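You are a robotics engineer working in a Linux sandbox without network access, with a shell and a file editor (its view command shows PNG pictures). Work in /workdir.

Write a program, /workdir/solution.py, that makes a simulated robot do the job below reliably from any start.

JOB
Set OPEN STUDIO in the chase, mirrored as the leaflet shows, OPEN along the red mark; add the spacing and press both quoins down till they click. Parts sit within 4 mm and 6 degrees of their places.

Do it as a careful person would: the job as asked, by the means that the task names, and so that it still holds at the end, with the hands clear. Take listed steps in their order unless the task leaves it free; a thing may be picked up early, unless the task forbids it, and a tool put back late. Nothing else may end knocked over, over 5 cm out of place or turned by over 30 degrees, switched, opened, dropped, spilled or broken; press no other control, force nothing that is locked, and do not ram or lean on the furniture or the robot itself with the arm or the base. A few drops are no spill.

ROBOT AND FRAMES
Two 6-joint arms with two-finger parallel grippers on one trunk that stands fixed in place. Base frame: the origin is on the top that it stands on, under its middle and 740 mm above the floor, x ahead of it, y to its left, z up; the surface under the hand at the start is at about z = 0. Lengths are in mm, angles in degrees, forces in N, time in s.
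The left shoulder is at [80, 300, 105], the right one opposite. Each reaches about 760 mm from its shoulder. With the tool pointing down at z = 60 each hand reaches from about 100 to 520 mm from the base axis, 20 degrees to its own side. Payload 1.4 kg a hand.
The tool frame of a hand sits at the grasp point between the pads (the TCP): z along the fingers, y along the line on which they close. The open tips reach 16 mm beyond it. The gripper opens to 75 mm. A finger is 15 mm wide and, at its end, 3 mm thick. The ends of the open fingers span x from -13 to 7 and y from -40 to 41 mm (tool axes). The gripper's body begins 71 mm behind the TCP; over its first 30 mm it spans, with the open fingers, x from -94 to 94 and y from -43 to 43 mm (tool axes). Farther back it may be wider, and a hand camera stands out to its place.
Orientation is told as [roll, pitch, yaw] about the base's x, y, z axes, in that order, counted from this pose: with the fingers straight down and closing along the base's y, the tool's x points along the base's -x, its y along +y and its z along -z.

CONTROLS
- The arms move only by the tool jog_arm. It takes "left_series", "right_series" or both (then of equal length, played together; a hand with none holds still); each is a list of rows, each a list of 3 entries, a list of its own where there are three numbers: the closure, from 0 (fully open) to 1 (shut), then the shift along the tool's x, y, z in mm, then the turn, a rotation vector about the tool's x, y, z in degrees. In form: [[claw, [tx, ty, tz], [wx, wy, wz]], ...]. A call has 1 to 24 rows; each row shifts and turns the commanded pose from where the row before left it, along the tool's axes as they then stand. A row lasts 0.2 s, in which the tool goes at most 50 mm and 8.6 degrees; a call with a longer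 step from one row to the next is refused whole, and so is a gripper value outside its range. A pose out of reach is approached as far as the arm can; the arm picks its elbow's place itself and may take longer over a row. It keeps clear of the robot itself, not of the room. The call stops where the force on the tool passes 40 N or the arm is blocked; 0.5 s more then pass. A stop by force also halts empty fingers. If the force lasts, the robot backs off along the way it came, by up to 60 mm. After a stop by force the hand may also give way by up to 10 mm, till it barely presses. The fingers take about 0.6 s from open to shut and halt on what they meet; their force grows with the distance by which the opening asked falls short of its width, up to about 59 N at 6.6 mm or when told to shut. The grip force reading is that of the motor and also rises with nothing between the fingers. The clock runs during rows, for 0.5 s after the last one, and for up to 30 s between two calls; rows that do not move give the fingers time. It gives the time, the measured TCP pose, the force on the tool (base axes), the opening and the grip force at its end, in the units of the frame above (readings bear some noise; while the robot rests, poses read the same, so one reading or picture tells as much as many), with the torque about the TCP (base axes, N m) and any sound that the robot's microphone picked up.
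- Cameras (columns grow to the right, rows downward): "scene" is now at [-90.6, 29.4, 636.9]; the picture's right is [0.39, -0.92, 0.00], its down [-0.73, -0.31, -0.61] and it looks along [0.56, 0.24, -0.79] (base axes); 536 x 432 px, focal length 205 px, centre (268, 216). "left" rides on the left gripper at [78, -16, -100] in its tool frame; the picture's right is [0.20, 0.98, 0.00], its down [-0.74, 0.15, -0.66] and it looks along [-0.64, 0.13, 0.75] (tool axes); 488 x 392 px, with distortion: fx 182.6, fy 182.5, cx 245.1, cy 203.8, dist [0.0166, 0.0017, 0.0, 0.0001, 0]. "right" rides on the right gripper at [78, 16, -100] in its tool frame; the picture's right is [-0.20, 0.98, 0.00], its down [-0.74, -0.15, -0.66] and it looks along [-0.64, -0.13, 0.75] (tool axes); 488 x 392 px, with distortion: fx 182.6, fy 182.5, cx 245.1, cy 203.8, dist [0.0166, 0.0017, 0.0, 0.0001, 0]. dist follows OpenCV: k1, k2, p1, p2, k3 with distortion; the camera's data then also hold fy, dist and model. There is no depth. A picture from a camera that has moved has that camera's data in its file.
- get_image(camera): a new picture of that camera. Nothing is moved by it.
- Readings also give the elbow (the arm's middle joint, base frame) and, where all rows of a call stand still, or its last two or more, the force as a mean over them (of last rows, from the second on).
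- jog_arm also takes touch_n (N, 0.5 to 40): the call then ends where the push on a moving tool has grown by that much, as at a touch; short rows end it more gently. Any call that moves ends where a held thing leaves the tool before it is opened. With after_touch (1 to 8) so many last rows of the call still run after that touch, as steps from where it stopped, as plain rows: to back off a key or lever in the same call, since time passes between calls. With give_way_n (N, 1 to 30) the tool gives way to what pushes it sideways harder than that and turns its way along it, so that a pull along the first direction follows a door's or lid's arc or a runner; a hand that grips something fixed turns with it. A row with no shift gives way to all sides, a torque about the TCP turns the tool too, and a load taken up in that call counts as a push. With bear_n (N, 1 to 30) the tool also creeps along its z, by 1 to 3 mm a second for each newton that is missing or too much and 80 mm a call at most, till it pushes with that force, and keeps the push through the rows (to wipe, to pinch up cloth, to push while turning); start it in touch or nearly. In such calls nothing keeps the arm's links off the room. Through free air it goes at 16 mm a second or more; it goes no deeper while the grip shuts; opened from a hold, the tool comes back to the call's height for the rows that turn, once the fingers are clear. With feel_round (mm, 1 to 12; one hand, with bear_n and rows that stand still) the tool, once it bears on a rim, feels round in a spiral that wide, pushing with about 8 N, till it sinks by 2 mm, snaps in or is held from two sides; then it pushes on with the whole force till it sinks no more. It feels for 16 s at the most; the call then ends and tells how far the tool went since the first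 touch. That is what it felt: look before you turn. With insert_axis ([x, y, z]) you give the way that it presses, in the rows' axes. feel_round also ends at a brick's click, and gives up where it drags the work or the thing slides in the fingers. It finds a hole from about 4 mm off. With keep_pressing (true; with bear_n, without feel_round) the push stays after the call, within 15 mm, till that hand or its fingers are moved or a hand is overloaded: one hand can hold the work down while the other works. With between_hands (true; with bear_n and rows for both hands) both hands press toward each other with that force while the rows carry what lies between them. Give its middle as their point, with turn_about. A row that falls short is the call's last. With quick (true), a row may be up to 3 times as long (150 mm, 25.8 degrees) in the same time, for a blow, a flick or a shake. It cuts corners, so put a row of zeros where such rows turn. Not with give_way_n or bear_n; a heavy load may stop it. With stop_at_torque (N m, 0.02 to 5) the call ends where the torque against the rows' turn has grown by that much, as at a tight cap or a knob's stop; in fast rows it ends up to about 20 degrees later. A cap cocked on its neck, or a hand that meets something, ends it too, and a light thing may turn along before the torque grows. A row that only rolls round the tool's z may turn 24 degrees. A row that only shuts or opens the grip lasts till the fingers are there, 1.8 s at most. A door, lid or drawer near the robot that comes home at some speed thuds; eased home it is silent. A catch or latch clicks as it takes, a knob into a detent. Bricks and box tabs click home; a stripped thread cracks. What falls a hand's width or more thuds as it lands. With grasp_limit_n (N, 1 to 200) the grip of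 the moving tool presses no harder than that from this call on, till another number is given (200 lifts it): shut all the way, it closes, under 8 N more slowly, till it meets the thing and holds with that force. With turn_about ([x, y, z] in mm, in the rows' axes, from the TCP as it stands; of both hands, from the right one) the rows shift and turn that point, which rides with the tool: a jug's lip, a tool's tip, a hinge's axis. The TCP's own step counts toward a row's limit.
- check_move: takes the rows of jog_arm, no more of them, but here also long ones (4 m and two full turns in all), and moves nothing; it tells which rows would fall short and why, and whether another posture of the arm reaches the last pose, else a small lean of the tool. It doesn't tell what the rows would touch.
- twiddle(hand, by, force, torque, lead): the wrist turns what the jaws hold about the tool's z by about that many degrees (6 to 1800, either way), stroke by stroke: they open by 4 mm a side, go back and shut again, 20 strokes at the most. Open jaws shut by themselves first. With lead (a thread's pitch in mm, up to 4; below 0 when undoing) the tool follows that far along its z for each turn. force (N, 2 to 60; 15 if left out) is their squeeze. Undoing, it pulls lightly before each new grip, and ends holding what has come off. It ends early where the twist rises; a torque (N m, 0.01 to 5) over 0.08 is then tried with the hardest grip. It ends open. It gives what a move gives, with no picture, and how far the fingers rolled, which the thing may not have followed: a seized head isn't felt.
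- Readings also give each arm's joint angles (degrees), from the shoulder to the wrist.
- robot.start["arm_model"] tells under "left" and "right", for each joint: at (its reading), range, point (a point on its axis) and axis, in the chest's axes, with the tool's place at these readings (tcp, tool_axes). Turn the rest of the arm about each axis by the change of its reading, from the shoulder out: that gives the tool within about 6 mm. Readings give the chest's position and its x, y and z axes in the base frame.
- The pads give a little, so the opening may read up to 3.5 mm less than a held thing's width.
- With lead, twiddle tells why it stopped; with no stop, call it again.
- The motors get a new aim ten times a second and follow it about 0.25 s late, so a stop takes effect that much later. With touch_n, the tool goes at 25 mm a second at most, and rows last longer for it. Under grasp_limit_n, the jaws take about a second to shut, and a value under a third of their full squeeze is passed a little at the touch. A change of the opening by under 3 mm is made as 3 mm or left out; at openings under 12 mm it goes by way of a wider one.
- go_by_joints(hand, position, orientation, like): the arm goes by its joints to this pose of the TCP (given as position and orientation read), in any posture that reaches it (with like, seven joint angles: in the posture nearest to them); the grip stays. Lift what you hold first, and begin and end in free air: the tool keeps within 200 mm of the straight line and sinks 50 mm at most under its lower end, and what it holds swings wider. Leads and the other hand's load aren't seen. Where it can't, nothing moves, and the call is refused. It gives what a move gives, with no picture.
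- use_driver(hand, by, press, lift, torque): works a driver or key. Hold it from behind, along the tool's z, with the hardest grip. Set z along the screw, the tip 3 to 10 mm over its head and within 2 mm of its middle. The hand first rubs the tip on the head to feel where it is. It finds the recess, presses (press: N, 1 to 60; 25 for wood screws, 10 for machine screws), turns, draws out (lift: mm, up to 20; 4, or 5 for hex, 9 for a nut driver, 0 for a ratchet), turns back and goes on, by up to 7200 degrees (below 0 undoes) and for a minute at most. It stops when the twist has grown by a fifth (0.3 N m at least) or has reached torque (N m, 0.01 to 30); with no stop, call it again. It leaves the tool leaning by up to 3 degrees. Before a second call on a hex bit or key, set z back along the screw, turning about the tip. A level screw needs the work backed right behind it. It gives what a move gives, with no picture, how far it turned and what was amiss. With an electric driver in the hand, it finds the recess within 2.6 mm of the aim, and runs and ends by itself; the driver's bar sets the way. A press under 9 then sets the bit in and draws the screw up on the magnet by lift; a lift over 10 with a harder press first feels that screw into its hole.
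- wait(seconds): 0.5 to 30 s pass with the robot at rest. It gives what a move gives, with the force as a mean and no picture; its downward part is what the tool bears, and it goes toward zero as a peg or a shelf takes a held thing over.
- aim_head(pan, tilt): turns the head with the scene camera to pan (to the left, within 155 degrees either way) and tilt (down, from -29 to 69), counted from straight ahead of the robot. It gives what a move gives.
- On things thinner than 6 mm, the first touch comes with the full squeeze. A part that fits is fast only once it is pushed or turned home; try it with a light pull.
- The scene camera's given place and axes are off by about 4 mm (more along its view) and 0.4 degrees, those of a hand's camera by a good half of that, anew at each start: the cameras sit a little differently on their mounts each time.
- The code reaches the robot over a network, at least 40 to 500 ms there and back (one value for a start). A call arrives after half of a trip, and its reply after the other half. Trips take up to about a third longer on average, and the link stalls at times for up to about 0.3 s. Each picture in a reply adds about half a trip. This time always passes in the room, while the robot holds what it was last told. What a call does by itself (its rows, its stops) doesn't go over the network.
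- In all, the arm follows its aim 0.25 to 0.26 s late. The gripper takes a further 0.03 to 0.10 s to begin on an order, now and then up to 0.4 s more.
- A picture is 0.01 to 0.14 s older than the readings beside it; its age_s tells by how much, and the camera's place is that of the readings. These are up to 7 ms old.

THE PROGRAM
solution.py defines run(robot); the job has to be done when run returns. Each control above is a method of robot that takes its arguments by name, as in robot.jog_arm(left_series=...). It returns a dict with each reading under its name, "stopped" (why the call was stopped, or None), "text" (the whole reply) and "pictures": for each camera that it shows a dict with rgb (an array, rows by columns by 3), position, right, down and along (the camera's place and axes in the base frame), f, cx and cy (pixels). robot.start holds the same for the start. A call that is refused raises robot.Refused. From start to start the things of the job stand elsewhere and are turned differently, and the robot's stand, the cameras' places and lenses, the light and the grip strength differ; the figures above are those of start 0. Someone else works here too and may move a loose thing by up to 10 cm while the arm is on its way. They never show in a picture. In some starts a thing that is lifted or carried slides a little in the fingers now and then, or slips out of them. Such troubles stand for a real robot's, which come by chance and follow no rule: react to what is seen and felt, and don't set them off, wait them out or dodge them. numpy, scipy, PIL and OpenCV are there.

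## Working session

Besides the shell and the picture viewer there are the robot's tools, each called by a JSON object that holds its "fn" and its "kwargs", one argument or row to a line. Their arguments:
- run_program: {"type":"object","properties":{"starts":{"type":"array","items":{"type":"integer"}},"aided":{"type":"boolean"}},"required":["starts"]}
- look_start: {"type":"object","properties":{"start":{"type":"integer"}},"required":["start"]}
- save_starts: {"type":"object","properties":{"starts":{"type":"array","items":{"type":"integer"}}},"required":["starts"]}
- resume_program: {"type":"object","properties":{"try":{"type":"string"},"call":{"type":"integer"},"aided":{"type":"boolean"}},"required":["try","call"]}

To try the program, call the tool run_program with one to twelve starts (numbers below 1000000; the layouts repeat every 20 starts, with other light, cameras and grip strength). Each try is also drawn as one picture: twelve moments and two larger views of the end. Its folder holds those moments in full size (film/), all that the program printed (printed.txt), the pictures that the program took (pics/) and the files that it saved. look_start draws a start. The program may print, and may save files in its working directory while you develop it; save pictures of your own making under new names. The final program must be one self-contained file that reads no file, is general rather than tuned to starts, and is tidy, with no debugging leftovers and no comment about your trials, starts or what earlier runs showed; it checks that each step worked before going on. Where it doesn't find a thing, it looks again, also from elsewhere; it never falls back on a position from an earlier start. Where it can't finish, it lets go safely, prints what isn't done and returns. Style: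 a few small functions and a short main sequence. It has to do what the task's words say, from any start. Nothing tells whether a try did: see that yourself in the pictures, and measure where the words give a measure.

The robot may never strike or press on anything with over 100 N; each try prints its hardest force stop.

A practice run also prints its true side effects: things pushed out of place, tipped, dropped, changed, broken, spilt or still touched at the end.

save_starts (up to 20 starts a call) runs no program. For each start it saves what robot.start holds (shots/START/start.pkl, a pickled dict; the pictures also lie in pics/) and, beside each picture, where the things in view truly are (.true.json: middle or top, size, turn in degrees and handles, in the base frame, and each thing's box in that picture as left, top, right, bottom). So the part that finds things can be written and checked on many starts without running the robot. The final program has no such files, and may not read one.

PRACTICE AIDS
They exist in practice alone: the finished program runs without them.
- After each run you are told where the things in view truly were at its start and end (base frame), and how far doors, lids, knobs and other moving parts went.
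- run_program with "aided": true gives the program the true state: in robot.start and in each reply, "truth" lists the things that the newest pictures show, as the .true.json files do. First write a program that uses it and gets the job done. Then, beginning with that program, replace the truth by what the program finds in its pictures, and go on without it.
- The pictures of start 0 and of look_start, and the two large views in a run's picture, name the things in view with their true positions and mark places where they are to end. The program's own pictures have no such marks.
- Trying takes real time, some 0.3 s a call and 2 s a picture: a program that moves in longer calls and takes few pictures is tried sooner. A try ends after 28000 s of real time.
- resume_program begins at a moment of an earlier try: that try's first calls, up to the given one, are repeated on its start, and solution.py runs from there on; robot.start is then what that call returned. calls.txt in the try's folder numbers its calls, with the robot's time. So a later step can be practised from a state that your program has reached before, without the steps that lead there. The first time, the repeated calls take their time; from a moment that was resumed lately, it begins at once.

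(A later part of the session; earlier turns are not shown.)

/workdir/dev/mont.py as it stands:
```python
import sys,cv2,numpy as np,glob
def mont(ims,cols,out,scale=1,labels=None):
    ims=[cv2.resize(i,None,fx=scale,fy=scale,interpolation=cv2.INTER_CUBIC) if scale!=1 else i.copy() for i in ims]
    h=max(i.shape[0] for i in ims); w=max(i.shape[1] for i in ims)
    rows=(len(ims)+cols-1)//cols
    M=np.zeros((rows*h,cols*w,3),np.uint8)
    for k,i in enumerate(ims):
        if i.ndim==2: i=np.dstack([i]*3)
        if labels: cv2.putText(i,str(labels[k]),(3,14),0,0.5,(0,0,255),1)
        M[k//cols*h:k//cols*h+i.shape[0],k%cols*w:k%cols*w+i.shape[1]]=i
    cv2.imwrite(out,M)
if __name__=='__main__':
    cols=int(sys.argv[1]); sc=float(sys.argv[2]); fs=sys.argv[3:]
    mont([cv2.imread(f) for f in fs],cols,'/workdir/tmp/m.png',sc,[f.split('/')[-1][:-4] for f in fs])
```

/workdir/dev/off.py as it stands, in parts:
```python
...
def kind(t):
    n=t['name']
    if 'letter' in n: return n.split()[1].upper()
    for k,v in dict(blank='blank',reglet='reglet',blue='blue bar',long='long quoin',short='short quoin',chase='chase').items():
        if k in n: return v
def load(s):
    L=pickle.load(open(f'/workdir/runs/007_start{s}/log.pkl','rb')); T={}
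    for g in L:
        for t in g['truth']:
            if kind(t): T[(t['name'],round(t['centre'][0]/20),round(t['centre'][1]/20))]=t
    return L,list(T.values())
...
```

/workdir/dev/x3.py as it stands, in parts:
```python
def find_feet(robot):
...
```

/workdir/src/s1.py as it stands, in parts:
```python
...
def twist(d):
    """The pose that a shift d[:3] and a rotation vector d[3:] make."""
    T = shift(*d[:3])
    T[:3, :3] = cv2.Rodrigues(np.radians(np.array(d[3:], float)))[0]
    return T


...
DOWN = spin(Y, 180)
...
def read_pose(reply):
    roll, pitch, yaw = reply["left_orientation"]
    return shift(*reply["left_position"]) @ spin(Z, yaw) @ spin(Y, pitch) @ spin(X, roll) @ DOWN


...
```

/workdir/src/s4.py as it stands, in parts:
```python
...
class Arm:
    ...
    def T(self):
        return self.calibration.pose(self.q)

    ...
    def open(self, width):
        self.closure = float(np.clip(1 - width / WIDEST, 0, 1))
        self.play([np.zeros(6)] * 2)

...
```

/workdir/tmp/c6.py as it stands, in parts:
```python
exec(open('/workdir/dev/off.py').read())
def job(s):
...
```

{"fn": "run_program", "kwargs": {
  "starts": [0,2,3,5,6,8,9,10,13,14,15,19],
  "aided": true
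}}

```text
start 0: the program ran to its end; ended at 81 s after 37 calls; force stops 0; side effects: none; picture: runs/013_start0/film.png
truly, at the start (base frame, mm): type chase middle [297.0, 209.0, 17.0], turned -134.0 degrees; blank spacing block middle [329.0, 400.0, 9.0], turned 88.0 degrees; letter o block middle [394.0, 97.0, 21.0], turned 67.0 degrees; letter p block middle [628.0, 394.0, 14.0], turned 37.0 degrees; letter e block middle [390.0, 359.0, 21.0], turned -135.0 degrees; letter n block middle [228.0, -40.0, 21.0], turned 83.0 degrees; blank spacing block middle [339.0, 476.0, 9.0], turned 39.0 degrees; letter s block middle [470.0, 343.0, 21.0], turned 164.0 degrees; letter t block middle [335.0, 69.0, 21.0], turned 87.0 degrees; letter u block middle [526.0, 307.0, 21.0], turned 90.0 degrees; letter i block middle [650.0, 266.0, 19.0], turned -137.0 degrees; letter o block middle [412.0, 414.0, 21.0], turned 63.0 degrees; pale wooden reglet middle [209.0, 17.0, 18.0], turned -135.0 degrees; blue furniture bar middle [180.0, 47.0, 18.0], turned -135.0 degrees; long quoin middle [149.0, 77.0, 20.0], turned -135.0 degrees; short quoin middle [107.0, 79.0, 17.0], turned -46.0 degrees
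truly, at the end (base frame, mm): type chase middle [297.0, 209.0, 17.0], turned -134.0 degrees; blank spacing block middle [329.0, 400.0, 9.0], turned 88.0 degrees; letter o block middle [394.0, 97.0, 21.0], turned 67.0 degrees; letter p block middle [628.0, 394.0, 14.0], turned 37.0 degrees; letter e block middle [390.0, 359.0, 21.0], turned -135.0 degrees; letter n block middle [228.0, -40.0, 21.0], turned 83.0 degrees; blank spacing block middle [339.0, 476.0, 9.0], turned 39.0 degrees; letter s block middle [470.0, 343.0, 21.0], turned 164.0 degrees; letter t block middle [335.0, 69.0, 21.0], turned 87.0 degrees; letter u block middle [526.0, 307.0, 21.0], turned 90.0 degrees; letter d block middle [524.0, 443.0, 21.0], turned 85.0 degrees; letter i block middle [650.0, 266.0, 19.0], turned -137.0 degrees; letter o block middle [412.0, 414.0, 21.0], turned 63.0 degrees; pale wooden reglet middle [209.0, 17.0, 18.0], turned -135.0 degrees; blue furniture bar middle [180.0, 47.0, 18.0], turned -135.0 degrees; long quoin middle [149.0, 77.0, 20.0], turned -135.0 degrees
17

start 2: the program ran to its end; ended at 72 s after 36 calls; force stops 0; side effects: none; picture: runs/013_start2/film.png
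truly, at the start (base frame, mm): type chase middle [332.0, 205.0, 17.0], turned -135.0 degrees; blank spacing block middle [331.0, 444.0, 9.0], turned -79.0 degrees; letter o block middle [549.0, 231.0, 21.0], turned 30.0 degrees; letter p block middle [598.0, 369.0, 21.0], turned 41.0 degrees; letter e block middle [390.0, 390.0, 21.0], turned -47.0 degrees; letter n block middle [206.0, -65.0, 21.0], turned -135.0 degrees; blank spacing block middle [451.0, 437.0, 18.0], turned -146.0 degrees; letter s block middle [441.0, 308.0, 21.0], turned -135.0 degrees; letter t block middle [238.0, -22.0, 21.0], turned -120.0 degrees; letter u block middle [668.0, 315.0, 21.0], turned 13.0 degrees; letter i block middle [553.0, 363.0, 21.0], turned -137.0 degrees; letter o block middle [480.0, 350.0, 21.0], turned -131.0 degrees; pale wooden reglet middle [151.0, -114.0, 6.0], turned 148.0 degrees; blue furniture bar middle [180.0, 47.0, 18.0], turned -135.0 degrees; long quoin middle [176.0, 98.0, 17.0], turned -125.0 degrees; short quoin middle [138.0, 166.0, 13.0], turned 88.0 degrees
truly, at the end (base frame, mm): type chase middle [332.0, 205.0, 17.0], turned -135.0 degrees; blank spacing block middle [331.0, 444.0, 9.0], turned -79.0 degrees; letter o block middle [549.0, 231.0, 21.0], turned 30.0 degrees; letter p block middle [598.0, 369.0, 21.0], turned 41.0 degrees; letter e block middle [390.0, 390.0, 21.0], turned -47.0 degrees; letter n block middle [206.0, -65.0, 21.0], turned -135.0 degrees; blank spacing block middle [451.0, 437.0, 18.0], turned -146.0 degrees; letter s block middle [441.0, 308.0, 21.0], turned -135.0 degrees; letter t block middle [238.0, -22.0, 21.0], turned -120.0 degrees; letter u block middle [668.0, 315.0, 21.0], turned 13.0 degrees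; letter d block middle [565.0, 459.0, 14.0], turned -125.0 degrees; letter i block middle [553.0, 363.0, 21.0], turned -137.0 degrees; letter o block middle [480.0, 350.0, 21.0], turned -131.0 degrees; pale wooden reglet middle [151.0, -114.0, 6.0], turned 148.0 degrees; blue furniture bar middle [180.0, 47.0, 18.0], turned -135.0 degrees; long quoin middle [176.0, 98.0, 17.0], turned -125.0 degrees
17

start 3: the program ran to its end; ended at 66 s after 36 calls; force stops 0; side effects: none; picture: runs/013_start3/film.png
truly, at the start (base frame, mm): type chase middle [323.0, 240.0, 17.0], turned 136.0 degrees; blank spacing block middle [460.0, 419.0, 18.0], turned -112.0 degrees; letter o block middle [560.0, 211.0, 21.0], turned 20.0 degrees; letter p block middle [636.0, 291.0, 21.0], turned -43.0 degrees; letter e block middle [493.0, 589.0, 12.0], turned -141.0 degrees; letter n block middle [270.0, -124.0, 17.0], turned -32.0 degrees; blank spacing block middle [486.0, 478.0, 18.0], turned -22.0 degrees; letter s block middle [397.0, 361.0, 21.0], turned -159.0 degrees; letter t block middle [341.0, -33.0, 21.0], turned -20.0 degrees; letter u block middle [618.0, 408.0, 15.0], turned -93.0 degrees; letter d block middle [533.0, 400.0, 21.0], turned -135.0 degrees; letter i block middle [493.0, 276.0, 21.0], turned -8.0 degrees; letter o block middle [567.0, 450.0, 16.0], turned -156.0 degrees; pale wooden reglet middle [209.0, 17.0, 18.0], turned -135.0 degrees; blue furniture bar middle [180.0, 47.0, 18.0], turned -135.0 degrees; long quoin middle [149.0, 77.0, 20.0], turned -135.0 degrees
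truly, at the end (base frame, mm): type chase middle [323.0, 240.0, 17.0], turned 136.0 degrees; blank spacing block middle [460.0, 419.0, 18.0], turned -112.0 degrees; letter o block middle [560.0, 211.0, 21.0], turned 20.0 degrees; letter p block middle [636.0, 291.0, 21.0], turned -43.0 degrees; letter e block middle [493.0, 589.0, 12.0], turned -141.0 degrees; letter n block middle [270.0, -124.0, 17.0], turned -32.0 degrees; blank spacing block middle [486.0, 478.0, 18.0], turned -22.0 degrees; letter s block middle [397.0, 361.0, 21.0], turned -159.0 degrees; letter t block middle [341.0, -33.0, 21.0], turned -20.0 degrees; letter u block middle [618.0, 408.0, 15.0], turned -93.0 degrees; letter d block middle [533.0, 400.0, 21.0], turned -135.0 degrees; letter i block middle [493.0, 276.0, 21.0], turned -8.0 degrees; letter o block middle [567.0, 450.0, 16.0], turned -156.0 degrees; pale wooden reglet middle [209.0, 17.0, 18.0], turned -135.0 degrees; blue furniture bar middle [180.0, 47.0, 18.0], turned -135.0 degrees; long quoin middle [149.0, 77.0, 20.0], turned -135.0 degrees
17

start 5: the program ran to its end; ended at 69 s after 36 calls; force stops 0; side effects: none; picture: runs/013_start5/film.png
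truly, at the start (base frame, mm): type chase middle [332.0, 205.0, 17.0], turned -135.0 degrees; blank spacing block middle [487.0, 354.0, 18.0], turned -135.0 degrees; letter o block middle [453.0, 108.0, 21.0], turned -3.0 degrees; letter p block middle [632.0, 374.0, 16.0], turned -135.0 degrees; letter e block middle [390.0, 359.0, 21.0], turned -135.0 degrees; letter n block middle [231.0, -108.0, 21.0], turned 15.0 degrees; blank spacing block middle [246.0, 496.0, 9.0], turned 45.0 degrees; letter s block middle [525.0, 488.0, 17.0], turned -172.0 degrees; letter t block middle [353.0, 30.0, 21.0], turned 57.0 degrees; letter u block middle [500.0, 279.0, 21.0], turned 178.0 degrees; letter d block middle [533.0, 400.0, 21.0], turned -135.0 degrees; letter i block middle [607.0, 301.0, 21.0], turned -16.0 degrees; letter o block middle [422.0, 415.0, 21.0], turned -40.0 degrees; pale wooden reglet middle [209.0, 17.0, 18.0], turned -135.0 degrees; blue furniture bar middle [180.0, 47.0, 18.0], turned -135.0 degrees; long quoin middle [149.0, 77.0, 20.0], turned -135.0 degrees
truly, at the end (base frame, mm): type chase middle [332.0, 205.0, 17.0], turned -135.0 degrees; blank spacing block middle [487.0, 354.0, 18.0], turned -135.0 degrees; letter o block middle [453.0, 108.0, 21.0], turned -3.0 degrees; letter p block middle [632.0, 374.0, 16.0], turned -135.0 degrees; letter e block middle [390.0, 359.0, 21.0], turned -135.0 degrees; letter n block middle [231.0, -108.0, 21.0], turned 15.0 degrees; blank spacing block middle [246.0, 496.0, 9.0], turned 45.0 degrees; letter s block middle [525.0, 488.0, 17.0], turned -172.0 degrees; letter t block middle [353.0, 30.0, 21.0], turned 57.0 degrees; letter u block middle [500.0, 279.0, 21.0], turned 178.0 degrees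; letter d block middle [533.0, 400.0, 21.0], turned -135.0 degrees; letter i block middle [607.0, 301.0, 21.0], turned -16.0 degrees; letter o block middle [422.0, 415.0, 21.0], turned -40.0 degrees; pale wooden reglet middle [209.0, 17.0, 18.0], turned -135.0 degrees; blue furniture bar middle [180.0, 47.0, 18.0], turned -135.0 degrees; long quoin middle [149.0, 77.0, 20.0], turned -135.0 degrees
17

start 6: the program ran to its end; ended at 75 s after 36 calls; force stops 0; side effects: none; picture: runs/013_start6/film.png
truly, at the start (base frame, mm): type chase middle [332.0, 205.0, 17.0], turned -135.0 degrees; blank spacing block middle [571.0, 458.0, 10.0], turned -170.0 degrees; letter o block middle [342.0, 37.0, 21.0], turned -101.0 degrees; letter p block middle [665.0, 340.0, 18.0], turned -11.0 degrees; letter e block middle [313.0, 437.0, 12.0], turned 47.0 degrees; letter n block middle [192.0, -132.0, 16.0], turned 132.0 degrees; blank spacing block middle [491.0, 470.0, 18.0], turned 137.0 degrees; letter s block middle [441.0, 328.0, 21.0], turned -19.0 degrees; letter t block middle [421.0, 103.0, 21.0], turned 109.0 degrees; letter u block middle [616.0, 401.0, 16.0], turned -163.0 degrees; letter d block middle [482.0, 375.0, 21.0], turned -26.0 degrees; letter i block middle [624.0, 261.0, 21.0], turned 173.0 degrees; letter o block middle [282.0, 485.0, 12.0], turned -50.0 degrees; pale wooden reglet middle [209.0, 17.0, 18.0], turned -135.0 degrees; blue furniture bar middle [180.0, 47.0, 18.0], turned -135.0 degrees; long quoin middle [149.0, 77.0, 20.0], turned -135.0 degrees
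truly, at the end (base frame, mm): type chase middle [332.0, 205.0, 17.0], turned -135.0 degrees; blank spacing block middle [571.0, 458.0, 10.0], turned -170.0 degrees; letter o block middle [342.0, 37.0, 21.0], turned -101.0 degrees; letter p block middle [665.0, 340.0, 18.0], turned -11.0 degrees; letter e block middle [313.0, 437.0, 12.0], turned 47.0 degrees; letter n block middle [192.0, -132.0, 16.0], turned 132.0 degrees; blank spacing block middle [491.0, 470.0, 18.0], turned 137.0 degrees; letter s block middle [441.0, 328.0, 21.0], turned -19.0 degrees; letter t block middle [421.0, 103.0, 21.0], turned 109.0 degrees; letter u block middle [616.0, 401.0, 16.0], turned -163.0 degrees; letter d block middle [482.0, 375.0, 21.0], turned -26.0 degrees; letter i block middle [624.0, 261.0, 21.0], turned 173.0 degrees; letter o block middle [282.0, 485.0, 12.0], turned -50.0 degrees; pale wooden reglet middle [209.0, 17.0, 18.0], turned -135.0 degrees; blue furniture bar middle [180.0, 47.0, 18.0], turned -135.0 degrees; long quoin middle [149.0, 77.0, 20.0], turned -135.0 degrees
17

start 8: the program ran to its end; ended at 80 s after 36 calls; force stops 0; side effects: none; picture: runs/013_start8/film.png
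truly, at the start (base frame, mm): type chase middle [332.0, 205.0, 17.0], turned -135.0 degrees; blank spacing block middle [477.0, 348.0, 18.0], turned -19.0 degrees; letter o block middle [409.0, 45.0, 21.0], turned -121.0 degrees; letter p block middle [484.0, 238.0, 21.0], turned -147.0 degrees; letter e block middle [388.0, 434.0, 12.0], turned 64.0 degrees; letter n block middle [190.0, -133.0, 17.0], turned -69.0 degrees; blank spacing block middle [384.0, 347.0, 18.0], turned 33.0 degrees; letter s block middle [349.0, 465.0, 12.0], turned -37.0 degrees; letter t block middle [323.0, 28.0, 21.0], turned 77.0 degrees; letter u block middle [579.0, 370.0, 21.0], turned -13.0 degrees; letter d block middle [525.0, 407.0, 21.0], turned 29.0 degrees; letter i block middle [649.0, 297.0, 21.0], turned -165.0 degrees; letter o block middle [525.0, 583.0, 12.0], turned -2.0 degrees; pale wooden reglet middle [229.0, -30.0, 18.0], turned 97.0 degrees; blue furniture bar middle [180.0, 47.0, 18.0], turned -135.0 degrees; long quoin middle [149.0, 77.0, 20.0], turned -135.0 degrees
truly, at the end (base frame, mm): type chase middle [332.0, 205.0, 17.0], turned -135.0 degrees; blank spacing block middle [477.0, 348.0, 18.0], turned -19.0 degrees; letter o block middle [409.0, 45.0, 21.0], turned -121.0 degrees; letter p block middle [484.0, 238.0, 21.0], turned -147.0 degrees; letter e block middle [388.0, 434.0, 12.0], turned 64.0 degrees; letter n block middle [190.0, -133.0, 17.0], turned -69.0 degrees; blank spacing block middle [384.0, 347.0, 18.0], turned 33.0 degrees; letter s block middle [349.0, 465.0, 12.0], turned -37.0 degrees; letter t block middle [323.0, 28.0, 21.0], turned 77.0 degrees; letter i block middle [649.0, 297.0, 21.0], turned -165.0 degrees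; pale wooden reglet middle [229.0, -30.0, 18.0], turned 97.0 degrees; blue furniture bar middle [180.0, 47.0, 18.0], turned -135.0 degrees; long quoin middle [149.0, 77.0, 20.0], turned -135.0 degrees; short quoin middle [137.0, 170.0, 8.0], turned -53.0 degrees; type board middle [361.0, 177.0, 5.0], turned -135.0 degrees; type forme leaflet middle [563.0, -4.0, 133.0], turned -135.0 degrees
17

start 9: the program ran to its end; ended at 63 s after 36 calls; force stops 0; side effects: none; picture: runs/013_start9/film.png
truly, at the start (base frame, mm): type chase middle [272.0, 274.0, 17.0], turned 47.0 degrees; blank spacing block middle [358.0, 432.0, 9.0], turned 170.0 degrees; letter o block middle [410.0, 47.0, 21.0], turned 158.0 degrees; letter p block middle [564.0, 355.0, 21.0], turned 78.0 degrees; letter e block middle [390.0, 359.0, 21.0], turned -135.0 degrees; letter n block middle [187.0, -128.0, 17.0], turned 4.0 degrees; blank spacing block middle [465.0, 355.0, 18.0], turned -6.0 degrees; letter s block middle [516.0, 404.0, 21.0], turned -20.0 degrees; letter t block middle [299.0, -54.0, 21.0], turned 133.0 degrees; letter u block middle [523.0, 306.0, 21.0], turned -85.0 degrees; letter d block middle [464.0, 455.0, 21.0], turned -169.0 degrees; letter i block middle [601.0, 281.0, 21.0], turned 97.0 degrees; letter o block middle [436.0, 405.0, 21.0], turned -135.0 degrees; pale wooden reglet middle [151.0, -48.0, 18.0], turned 34.0 degrees; blue furniture bar middle [180.0, 47.0, 18.0], turned -135.0 degrees; long quoin middle [149.0, 77.0, 20.0], turned -135.0 degrees
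truly, at the end (base frame, mm): type chase middle [272.0, 274.0, 17.0], turned 47.0 degrees; blank spacing block middle [358.0, 432.0, 9.0], turned 170.0 degrees; letter o block middle [410.0, 47.0, 21.0], turned 158.0 degrees; letter p block middle [564.0, 355.0, 21.0], turned 78.0 degrees; letter e block middle [390.0, 359.0, 21.0], turned -135.0 degrees; letter n block middle [187.0, -128.0, 17.0], turned 4.0 degrees; blank spacing block middle [465.0, 355.0, 18.0], turned -6.0 degrees; letter s block middle [516.0, 404.0, 21.0], turned -20.0 degrees; letter t block middle [299.0, -54.0, 21.0], turned 133.0 degrees; letter u block middle [523.0, 306.0, 21.0], turned -85.0 degrees; letter d block middle [464.0, 455.0, 21.0], turned -169.0 degrees; letter i block middle [601.0, 281.0, 21.0], turned 97.0 degrees; letter o block middle [436.0, 405.0, 21.0], turned -135.0 degrees; pale wooden reglet middle [151.0, -48.0, 18.0], turned 34.0 degrees; blue furniture bar middle [180.0, 47.0, 18.0], turned -135.0 degrees; long quoin middle [149.0, 77.0, 20.0], turned -135.0 degrees
17

start 10: the program ran to its end; ended at 63 s after 36 calls; force stops 0; side effects: none; picture: runs/013_start10/film.png
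truly, at the start (base frame, mm): type chase middle [332.0, 205.0, 17.0], turned -135.0 degrees; blank spacing block middle [519.0, 390.0, 18.0], turned -1.0 degrees; letter o block middle [351.0, -4.0, 21.0], turned -135.0 degrees; letter p block middle [521.0, 289.0, 21.0], turned 82.0 degrees; letter e block middle [458.0, 603.0, 12.0], turned -162.0 degrees; letter n block middle [216.0, -115.0, 21.0], turned -147.0 degrees; blank spacing block middle [482.0, 451.0, 18.0], turned -135.0 degrees; letter s block middle [441.0, 308.0, 21.0], turned -135.0 degrees; letter t block middle [283.0, -25.0, 21.0], turned 170.0 degrees; letter u block middle [623.0, 291.0, 21.0], turned 41.0 degrees; letter d block middle [565.0, 442.0, 18.0], turned -90.0 degrees; letter i block middle [669.0, 330.0, 19.0], turned 120.0 degrees; letter o block middle [292.0, 470.0, 12.0], turned 62.0 degrees; pale wooden reglet middle [209.0, 17.0, 18.0], turned -135.0 degrees; blue furniture bar middle [180.0, 47.0, 18.0], turned -135.0 degrees; long quoin middle [149.0, 77.0, 20.0], turned -135.0 degrees
truly, at the end (base frame, mm): type chase middle [332.0, 205.0, 17.0], turned -135.0 degrees; blank spacing block middle [519.0, 390.0, 18.0], turned -1.0 degrees; letter o block middle [351.0, -4.0, 21.0], turned -135.0 degrees; letter p block middle [521.0, 289.0, 21.0], turned 82.0 degrees; letter n block middle [216.0, -115.0, 21.0], turned -147.0 degrees; blank spacing block middle [482.0, 451.0, 18.0], turned -135.0 degrees; letter s block middle [441.0, 308.0, 21.0], turned -135.0 degrees; letter t block middle [283.0, -25.0, 21.0], turned 170.0 degrees; letter u block middle [623.0, 291.0, 21.0], turned 41.0 degrees; letter d block middle [565.0, 442.0, 18.0], turned -90.0 degrees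; letter o block middle [292.0, 470.0, 12.0], turned 62.0 degrees; pale wooden reglet middle [209.0, 17.0, 18.0], turned -135.0 degrees; blue furniture bar middle [180.0, 47.0, 18.0], turned -135.0 degrees; long quoin middle [149.0, 77.0, 20.0], turned -135.0 degrees; short quoin middle [131.0, 179.0, 8.0], turned 115.0 degrees; type board middle [361.0, 177.0, 5.0], turned -135.0 degrees
17

start 13: the program crashed; ended at 44 s after 22 calls; force stops 0; side effects: none; picture: runs/013_start13/film.png
truly, at the start (base frame, mm): type chase middle [286.0, 228.0, 17.0], turned 121.0 degrees; blank spacing block middle [546.0, 553.0, 9.0], turned -70.0 degrees; letter o block middle [385.0, 15.0, 21.0], turned 34.0 degrees; letter p block middle [623.0, 386.0, 17.0], turned -48.0 degrees; letter e block middle [286.0, 459.0, 12.0], turned 37.0 degrees; letter n block middle [237.0, -112.0, 21.0], turned 62.0 degrees; blank spacing block middle [552.0, 418.0, 18.0], turned -135.0 degrees; letter s block middle [441.0, 308.0, 21.0], turned -135.0 degrees; letter t block middle [304.0, -53.0, 21.0], turned 103.0 degrees; letter u block middle [538.0, 303.0, 21.0], turned -135.0 degrees; letter d block middle [453.0, 409.0, 21.0], turned 70.0 degrees; letter i block middle [667.0, 305.0, 21.0], turned 72.0 degrees; letter o block middle [376.0, 455.0, 12.0], turned -146.0 degrees; pale wooden reglet middle [202.0, -24.0, 18.0], turned 68.0 degrees; blue furniture bar middle [180.0, 47.0, 18.0], turned -135.0 degrees; long quoin middle [149.0, 77.0, 20.0], turned -135.0 degrees
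truly, at the end (base frame, mm): type chase middle [286.0, 228.0, 17.0], turned 121.0 degrees; blank spacing block middle [546.0, 553.0, 9.0], turned -70.0 degrees; letter o block middle [385.0, 15.0, 21.0], turned 34.0 degrees; letter p block middle [623.0, 386.0, 17.0], turned -48.0 degrees; letter e block middle [286.0, 459.0, 12.0], turned 37.0 degrees; letter n block middle [237.0, -112.0, 21.0], turned 62.0 degrees; blank spacing block middle [552.0, 418.0, 18.0], turned -135.0 degrees; letter s block middle [441.0, 308.0, 21.0], turned -135.0 degrees; letter t block middle [304.0, -53.0, 21.0], turned 103.0 degrees; letter u block middle [538.0, 303.0, 21.0], turned -135.0 degrees; letter d block middle [453.0, 409.0, 21.0], turned 70.0 degrees; letter i block middle [667.0, 305.0, 21.0], turned 72.0 degrees; letter o block middle [376.0, 455.0, 12.0], turned -146.0 degrees; pale wooden reglet middle [202.0, -24.0, 18.0], turned 68.0 degrees; blue furniture bar middle [180.0, 47.0, 18.0], turned -135.0 degrees; long quoin middle [149.0, 77.0, 20.0], turned -135.0 degrees
Traceback (most recent call last):
  File "solution.py", line 929, in run
    arm, bench, overview, views = find_feet(robot)
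                                  ~~~~~~~~~^^^^^^^
  File "solution.py", line 914, in find_feet
    travel(arm, bench, T)
    ~~~~~~^^^^^^^^^^^^^^^
  File "solution.py", line 869, in travel
    raise Trouble("no clear way")
<run_path>.Trouble: no clear way

start 14: the program ran to its end; ended at 74 s after 36 calls; force stops 0; side effects: none; picture: runs/013_start14/film.png
truly, at the start (base frame, mm): type chase middle [332.0, 205.0, 17.0], turned -135.0 degrees; blank spacing block middle [544.0, 473.0, 14.0], turned -39.0 degrees; letter o block middle [389.0, 82.0, 21.0], turned -178.0 degrees; letter p block middle [637.0, 282.0, 21.0], turned 87.0 degrees; letter e block middle [409.0, 325.0, 21.0], turned 16.0 degrees; letter n block middle [223.0, -16.0, 21.0], turned -68.0 degrees; blank spacing block middle [347.0, 375.0, 14.0], turned 52.0 degrees; letter s block middle [317.0, 429.0, 12.0], turned 155.0 degrees; letter t block middle [315.0, -52.0, 21.0], turned 54.0 degrees; letter u block middle [640.0, 366.0, 17.0], turned 132.0 degrees; letter d block middle [467.0, 352.0, 21.0], turned 46.0 degrees; letter i block middle [605.0, 409.0, 16.0], turned -85.0 degrees; letter o block middle [447.0, 417.0, 21.0], turned 162.0 degrees; pale wooden reglet middle [183.0, 15.0, 18.0], turned 39.0 degrees; blue furniture bar middle [195.0, 161.0, 18.0], turned 139.0 degrees; long quoin middle [149.0, 77.0, 20.0], turned -135.0 degrees
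truly, at the end (base frame, mm): type chase middle [332.0, 205.0, 17.0], turned -135.0 degrees; blank spacing block middle [544.0, 473.0, 14.0], turned -39.0 degrees; letter o block middle [389.0, 82.0, 21.0], turned -178.0 degrees; letter p block middle [637.0, 282.0, 21.0], turned 87.0 degrees; letter e block middle [409.0, 325.0, 21.0], turned 16.0 degrees; letter n block middle [223.0, -16.0, 21.0], turned -68.0 degrees; blank spacing block middle [347.0, 375.0, 14.0], turned 52.0 degrees; letter s block middle [317.0, 429.0, 12.0], turned 155.0 degrees; letter t block middle [315.0, -52.0, 21.0], turned 54.0 degrees; letter u block middle [640.0, 366.0, 17.0], turned 132.0 degrees; letter d block middle [467.0, 352.0, 21.0], turned 46.0 degrees; letter i block middle [605.0, 409.0, 16.0], turned -85.0 degrees; letter o block middle [447.0, 417.0, 21.0], turned 162.0 degrees; pale wooden reglet middle [183.0, 15.0, 18.0], turned 39.0 degrees; blue furniture bar middle [195.0, 161.0, 18.0], turned 139.0 degrees; long quoin middle [149.0, 77.0, 20.0], turned -135.0 degrees
17

start 15: the program crashed; ended at 45 s after 22 calls; force stops 0; side effects: none; picture: runs/013_start15/film.png
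truly, at the start (base frame, mm): type chase middle [287.0, 223.0, 17.0], turned 144.0 degrees; blank spacing block middle [487.0, 354.0, 18.0], turned -135.0 degrees; letter o block middle [424.0, 93.0, 21.0], turned 34.0 degrees; letter p block middle [682.0, 328.0, 17.0], turned 161.0 degrees; letter e block middle [370.0, 370.0, 21.0], turned -74.0 degrees; letter n block middle [128.0, -68.0, 16.0], turned -47.0 degrees; blank spacing block middle [308.0, 498.0, 9.0], turned 107.0 degrees; letter s block middle [430.0, 328.0, 21.0], turned 131.0 degrees; letter t block middle [378.0, 32.0, 21.0], turned -7.0 degrees; letter u block middle [595.0, 272.0, 21.0], turned 176.0 degrees; letter d block middle [520.0, 432.0, 21.0], turned 162.0 degrees; letter i block middle [542.0, 363.0, 21.0], turned -51.0 degrees; letter o block middle [315.0, 412.0, 12.0], turned 36.0 degrees; pale wooden reglet middle [209.0, 17.0, 18.0], turned -135.0 degrees; blue furniture bar middle [180.0, 47.0, 18.0], turned -135.0 degrees; long quoin middle [167.0, 83.0, 17.0], turned -137.0 degrees
truly, at the end (base frame, mm): type chase middle [287.0, 223.0, 17.0], turned 144.0 degrees; blank spacing block middle [487.0, 354.0, 18.0], turned -135.0 degrees; letter o block middle [424.0, 93.0, 21.0], turned 34.0 degrees; letter p block middle [682.0, 328.0, 17.0], turned 161.0 degrees; letter e block middle [370.0, 370.0, 21.0], turned -74.0 degrees; letter n block middle [128.0, -68.0, 16.0], turned -47.0 degrees; blank spacing block middle [308.0, 498.0, 9.0], turned 107.0 degrees; letter s block middle [430.0, 328.0, 21.0], turned 131.0 degrees; letter t block middle [378.0, 32.0, 21.0], turned -7.0 degrees; letter u block middle [595.0, 272.0, 21.0], turned 176.0 degrees; letter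 d block middle [520.0, 432.0, 21.0], turned 162.0 degrees; letter i block middle [542.0, 363.0, 21.0], turned -51.0 degrees; letter o block middle [315.0, 412.0, 12.0], turned 36.0 degrees; pale wooden reglet middle [209.0, 17.0, 18.0], turned -135.0 degrees; blue furniture bar middle [180.0, 47.0, 18.0], turned -135.0 degrees; long quoin middle [167.0, 83.0, 17.0], turned -137.0 degrees
Traceback (most recent call last):
  File "solution.py", line 929, in run
    arm, bench, overview, views = find_feet(robot)
                                  ~~~~~~~~~^^^^^^^
  File "solution.py", line 914, in find_feet
    travel(arm, bench, T)
    ~~~~~~^^^^^^^^^^^^^^^
  File "solution.py", line 869, in travel
    raise Trouble("no clear way")
<run_path>.Trouble: no clear way

start 19: the program ran to its end; ended at 61 s after 36 calls; force stops 0; side effects: none; picture: runs/013_start19/film.png
truly, at the start (base frame, mm): type chase middle [261.0, 280.0, 16.0], turned -44.0 degrees; blank spacing block middle [487.0, 354.0, 18.0], turned -135.0 degrees; letter o block middle [356.0, 12.0, 21.0], turned 164.0 degrees; letter p block middle [614.0, 386.0, 19.0], turned 114.0 degrees; letter e block middle [390.0, 359.0, 21.0], turned -135.0 degrees; letter n block middle [188.0, -74.0, 21.0], turned 11.0 degrees; blank spacing block middle [362.0, 452.0, 9.0], turned -122.0 degrees; letter s block middle [441.0, 308.0, 21.0], turned -135.0 degrees; letter t block middle [252.0, -19.0, 21.0], turned -135.0 degrees; letter u block middle [414.0, 199.0, 21.0], turned -96.0 degrees; letter d block middle [310.0, 423.0, 12.0], turned -141.0 degrees; letter i block middle [528.0, 312.0, 21.0], turned -96.0 degrees; letter o block middle [555.0, 453.0, 18.0], turned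 8.0 degrees; pale wooden reglet middle [262.0, -69.0, 18.0], turned 45.0 degrees; blue furniture bar middle [180.0, 47.0, 18.0], turned -135.0 degrees; long quoin middle [149.0, 77.0, 20.0], turned -135.0 degrees
truly, at the end (base frame, mm): type chase middle [261.0, 280.0, 16.0], turned -44.0 degrees; blank spacing block middle [487.0, 354.0, 18.0], turned -135.0 degrees; letter o block middle [356.0, 12.0, 21.0], turned 164.0 degrees; letter e block middle [390.0, 359.0, 21.0], turned -135.0 degrees; letter n block middle [188.0, -74.0, 21.0], turned 11.0 degrees; blank spacing block middle [362.0, 452.0, 9.0], turned -122.0 degrees; letter s block middle [441.0, 308.0, 21.0], turned -135.0 degrees; letter t block middle [252.0, -19.0, 21.0], turned -135.0 degrees; letter u block middle [414.0, 199.0, 21.0], turned -96.0 degrees; letter d block middle [310.0, 423.0, 12.0], turned -141.0 degrees; letter i block middle [528.0, 312.0, 21.0], turned -96.0 degrees; pale wooden reglet middle [262.0, -69.0, 18.0], turned 45.0 degrees; blue furniture bar middle [180.0, 47.0, 18.0], turned -135.0 degrees; long quoin middle [149.0, 77.0, 20.0], turned -135.0 degrees; short quoin middle [158.0, 156.0, 17.0], turned 123.0 degrees; type board middle [361.0, 177.0, 5.0], turned -135.0 degrees
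17
```

```bash
cd /workdir; cat >> dev/off.py <<'E'
NEW=[0,2,3,5,6,8,9,10,14,19]
class Replay:
    """Gives the logged pictures in turn; moves arrive exactly."""
    def __init__(self,s,run='013'):
        self.L=pickle.load(open(f'/workdir/runs/{run}_start{s}/log.pkl','rb')); self.start=self.L[0]; self.i=0; self.T=read_pose(self.start); T={}
        for g in self.L:
            for t in g.get('truth',[]):
                if kind(t): T[(t['name'],round(t['centre'][0]/20),round(t['centre'][1]/20))]=t
        self.truth=list(T.values())
    def jog_arm(self,left_series,**k):
        from scipy.spatial.transform import Rotation as Rot
        for c,t,w in left_series: self.T=self.T@twist(np.r_[t,w])
        return dict(left_position=self.T[:3,3],left_orientation=Rot.from_matrix((self.T@DOWN)[:3,:3]).as_euler('xyz',degrees=True),left_gripper_width=75*(1-c),stopped=None)
    def get_image(self,camera):
        self.i+=1; g=self.L[self.i]; self.T=read_pose(g); return g
E
cat > tmp/t.py <<'E'
exec(open('/workdir/dev/off.py').read()); exec(open('/workdir/dev/x3.py').read())
import traceback
for s in (13,15):
    try: find_feet(Replay(s))
    except Exception as e:
        tb=e.__traceback__
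        while tb.tb_next: tb=tb.tb_next
        l=tb.tb_frame.f_locals; print(repr(e)); 
        if 'best' in l: print(l['a'],l['b'],l['T'][:3,3],l['best'][:2],l['room'][::6],l['bench'].leaflet.T, l['bench'].heap.max())
E
python tmp/t.py
```

```text
Trouble('no clear way')
[-88.3  32.7  68.3  77.9 -13.1  89.1] [-83.  -16.7 125.3  69.7 -12.9  94.3] [168.7 106.5 111.4] (np.float64(-28.293615341186523), np.float64(-11.293615341186523)) [ 25.    8.1 -18.  -16.3 -17.6 -19.9 -15.1 -10.2  -5.3  -0.4   3.7   0.5  -0.6   3.4  14.4] [[ -0.7   0.7   0.3 538.2]
 [ -0.7  -0.6  -0.3   4.5]
 [ -0.   -0.4   0.9 133.5]
 [  0.    0.    0.    1. ]] 71.67836
Trouble('no clear way')
[-87.6  33.1  67.5  78.6 -12.8  91.8] [-82.2 -16.6 125.1  69.9 -12.6  97. ] [165.4 104.3 112. ] (np.float64(-31.375606536865234), np.float64(-14.375606536865234)) [ 25.   10.3 -17.3 -19.9 -21.8 -24.  -18.8 -13.7  -8.6  -3.5   0.8  -2.7  -4.2  -0.3  11.1] [[ -0.7   0.7   0.3 508.1]
 [ -0.7  -0.6  -0.3 -43.4]
 [ -0.   -0.4   0.9 133.5]
 [  0.    0.    0.    1. ]] 80.0
```

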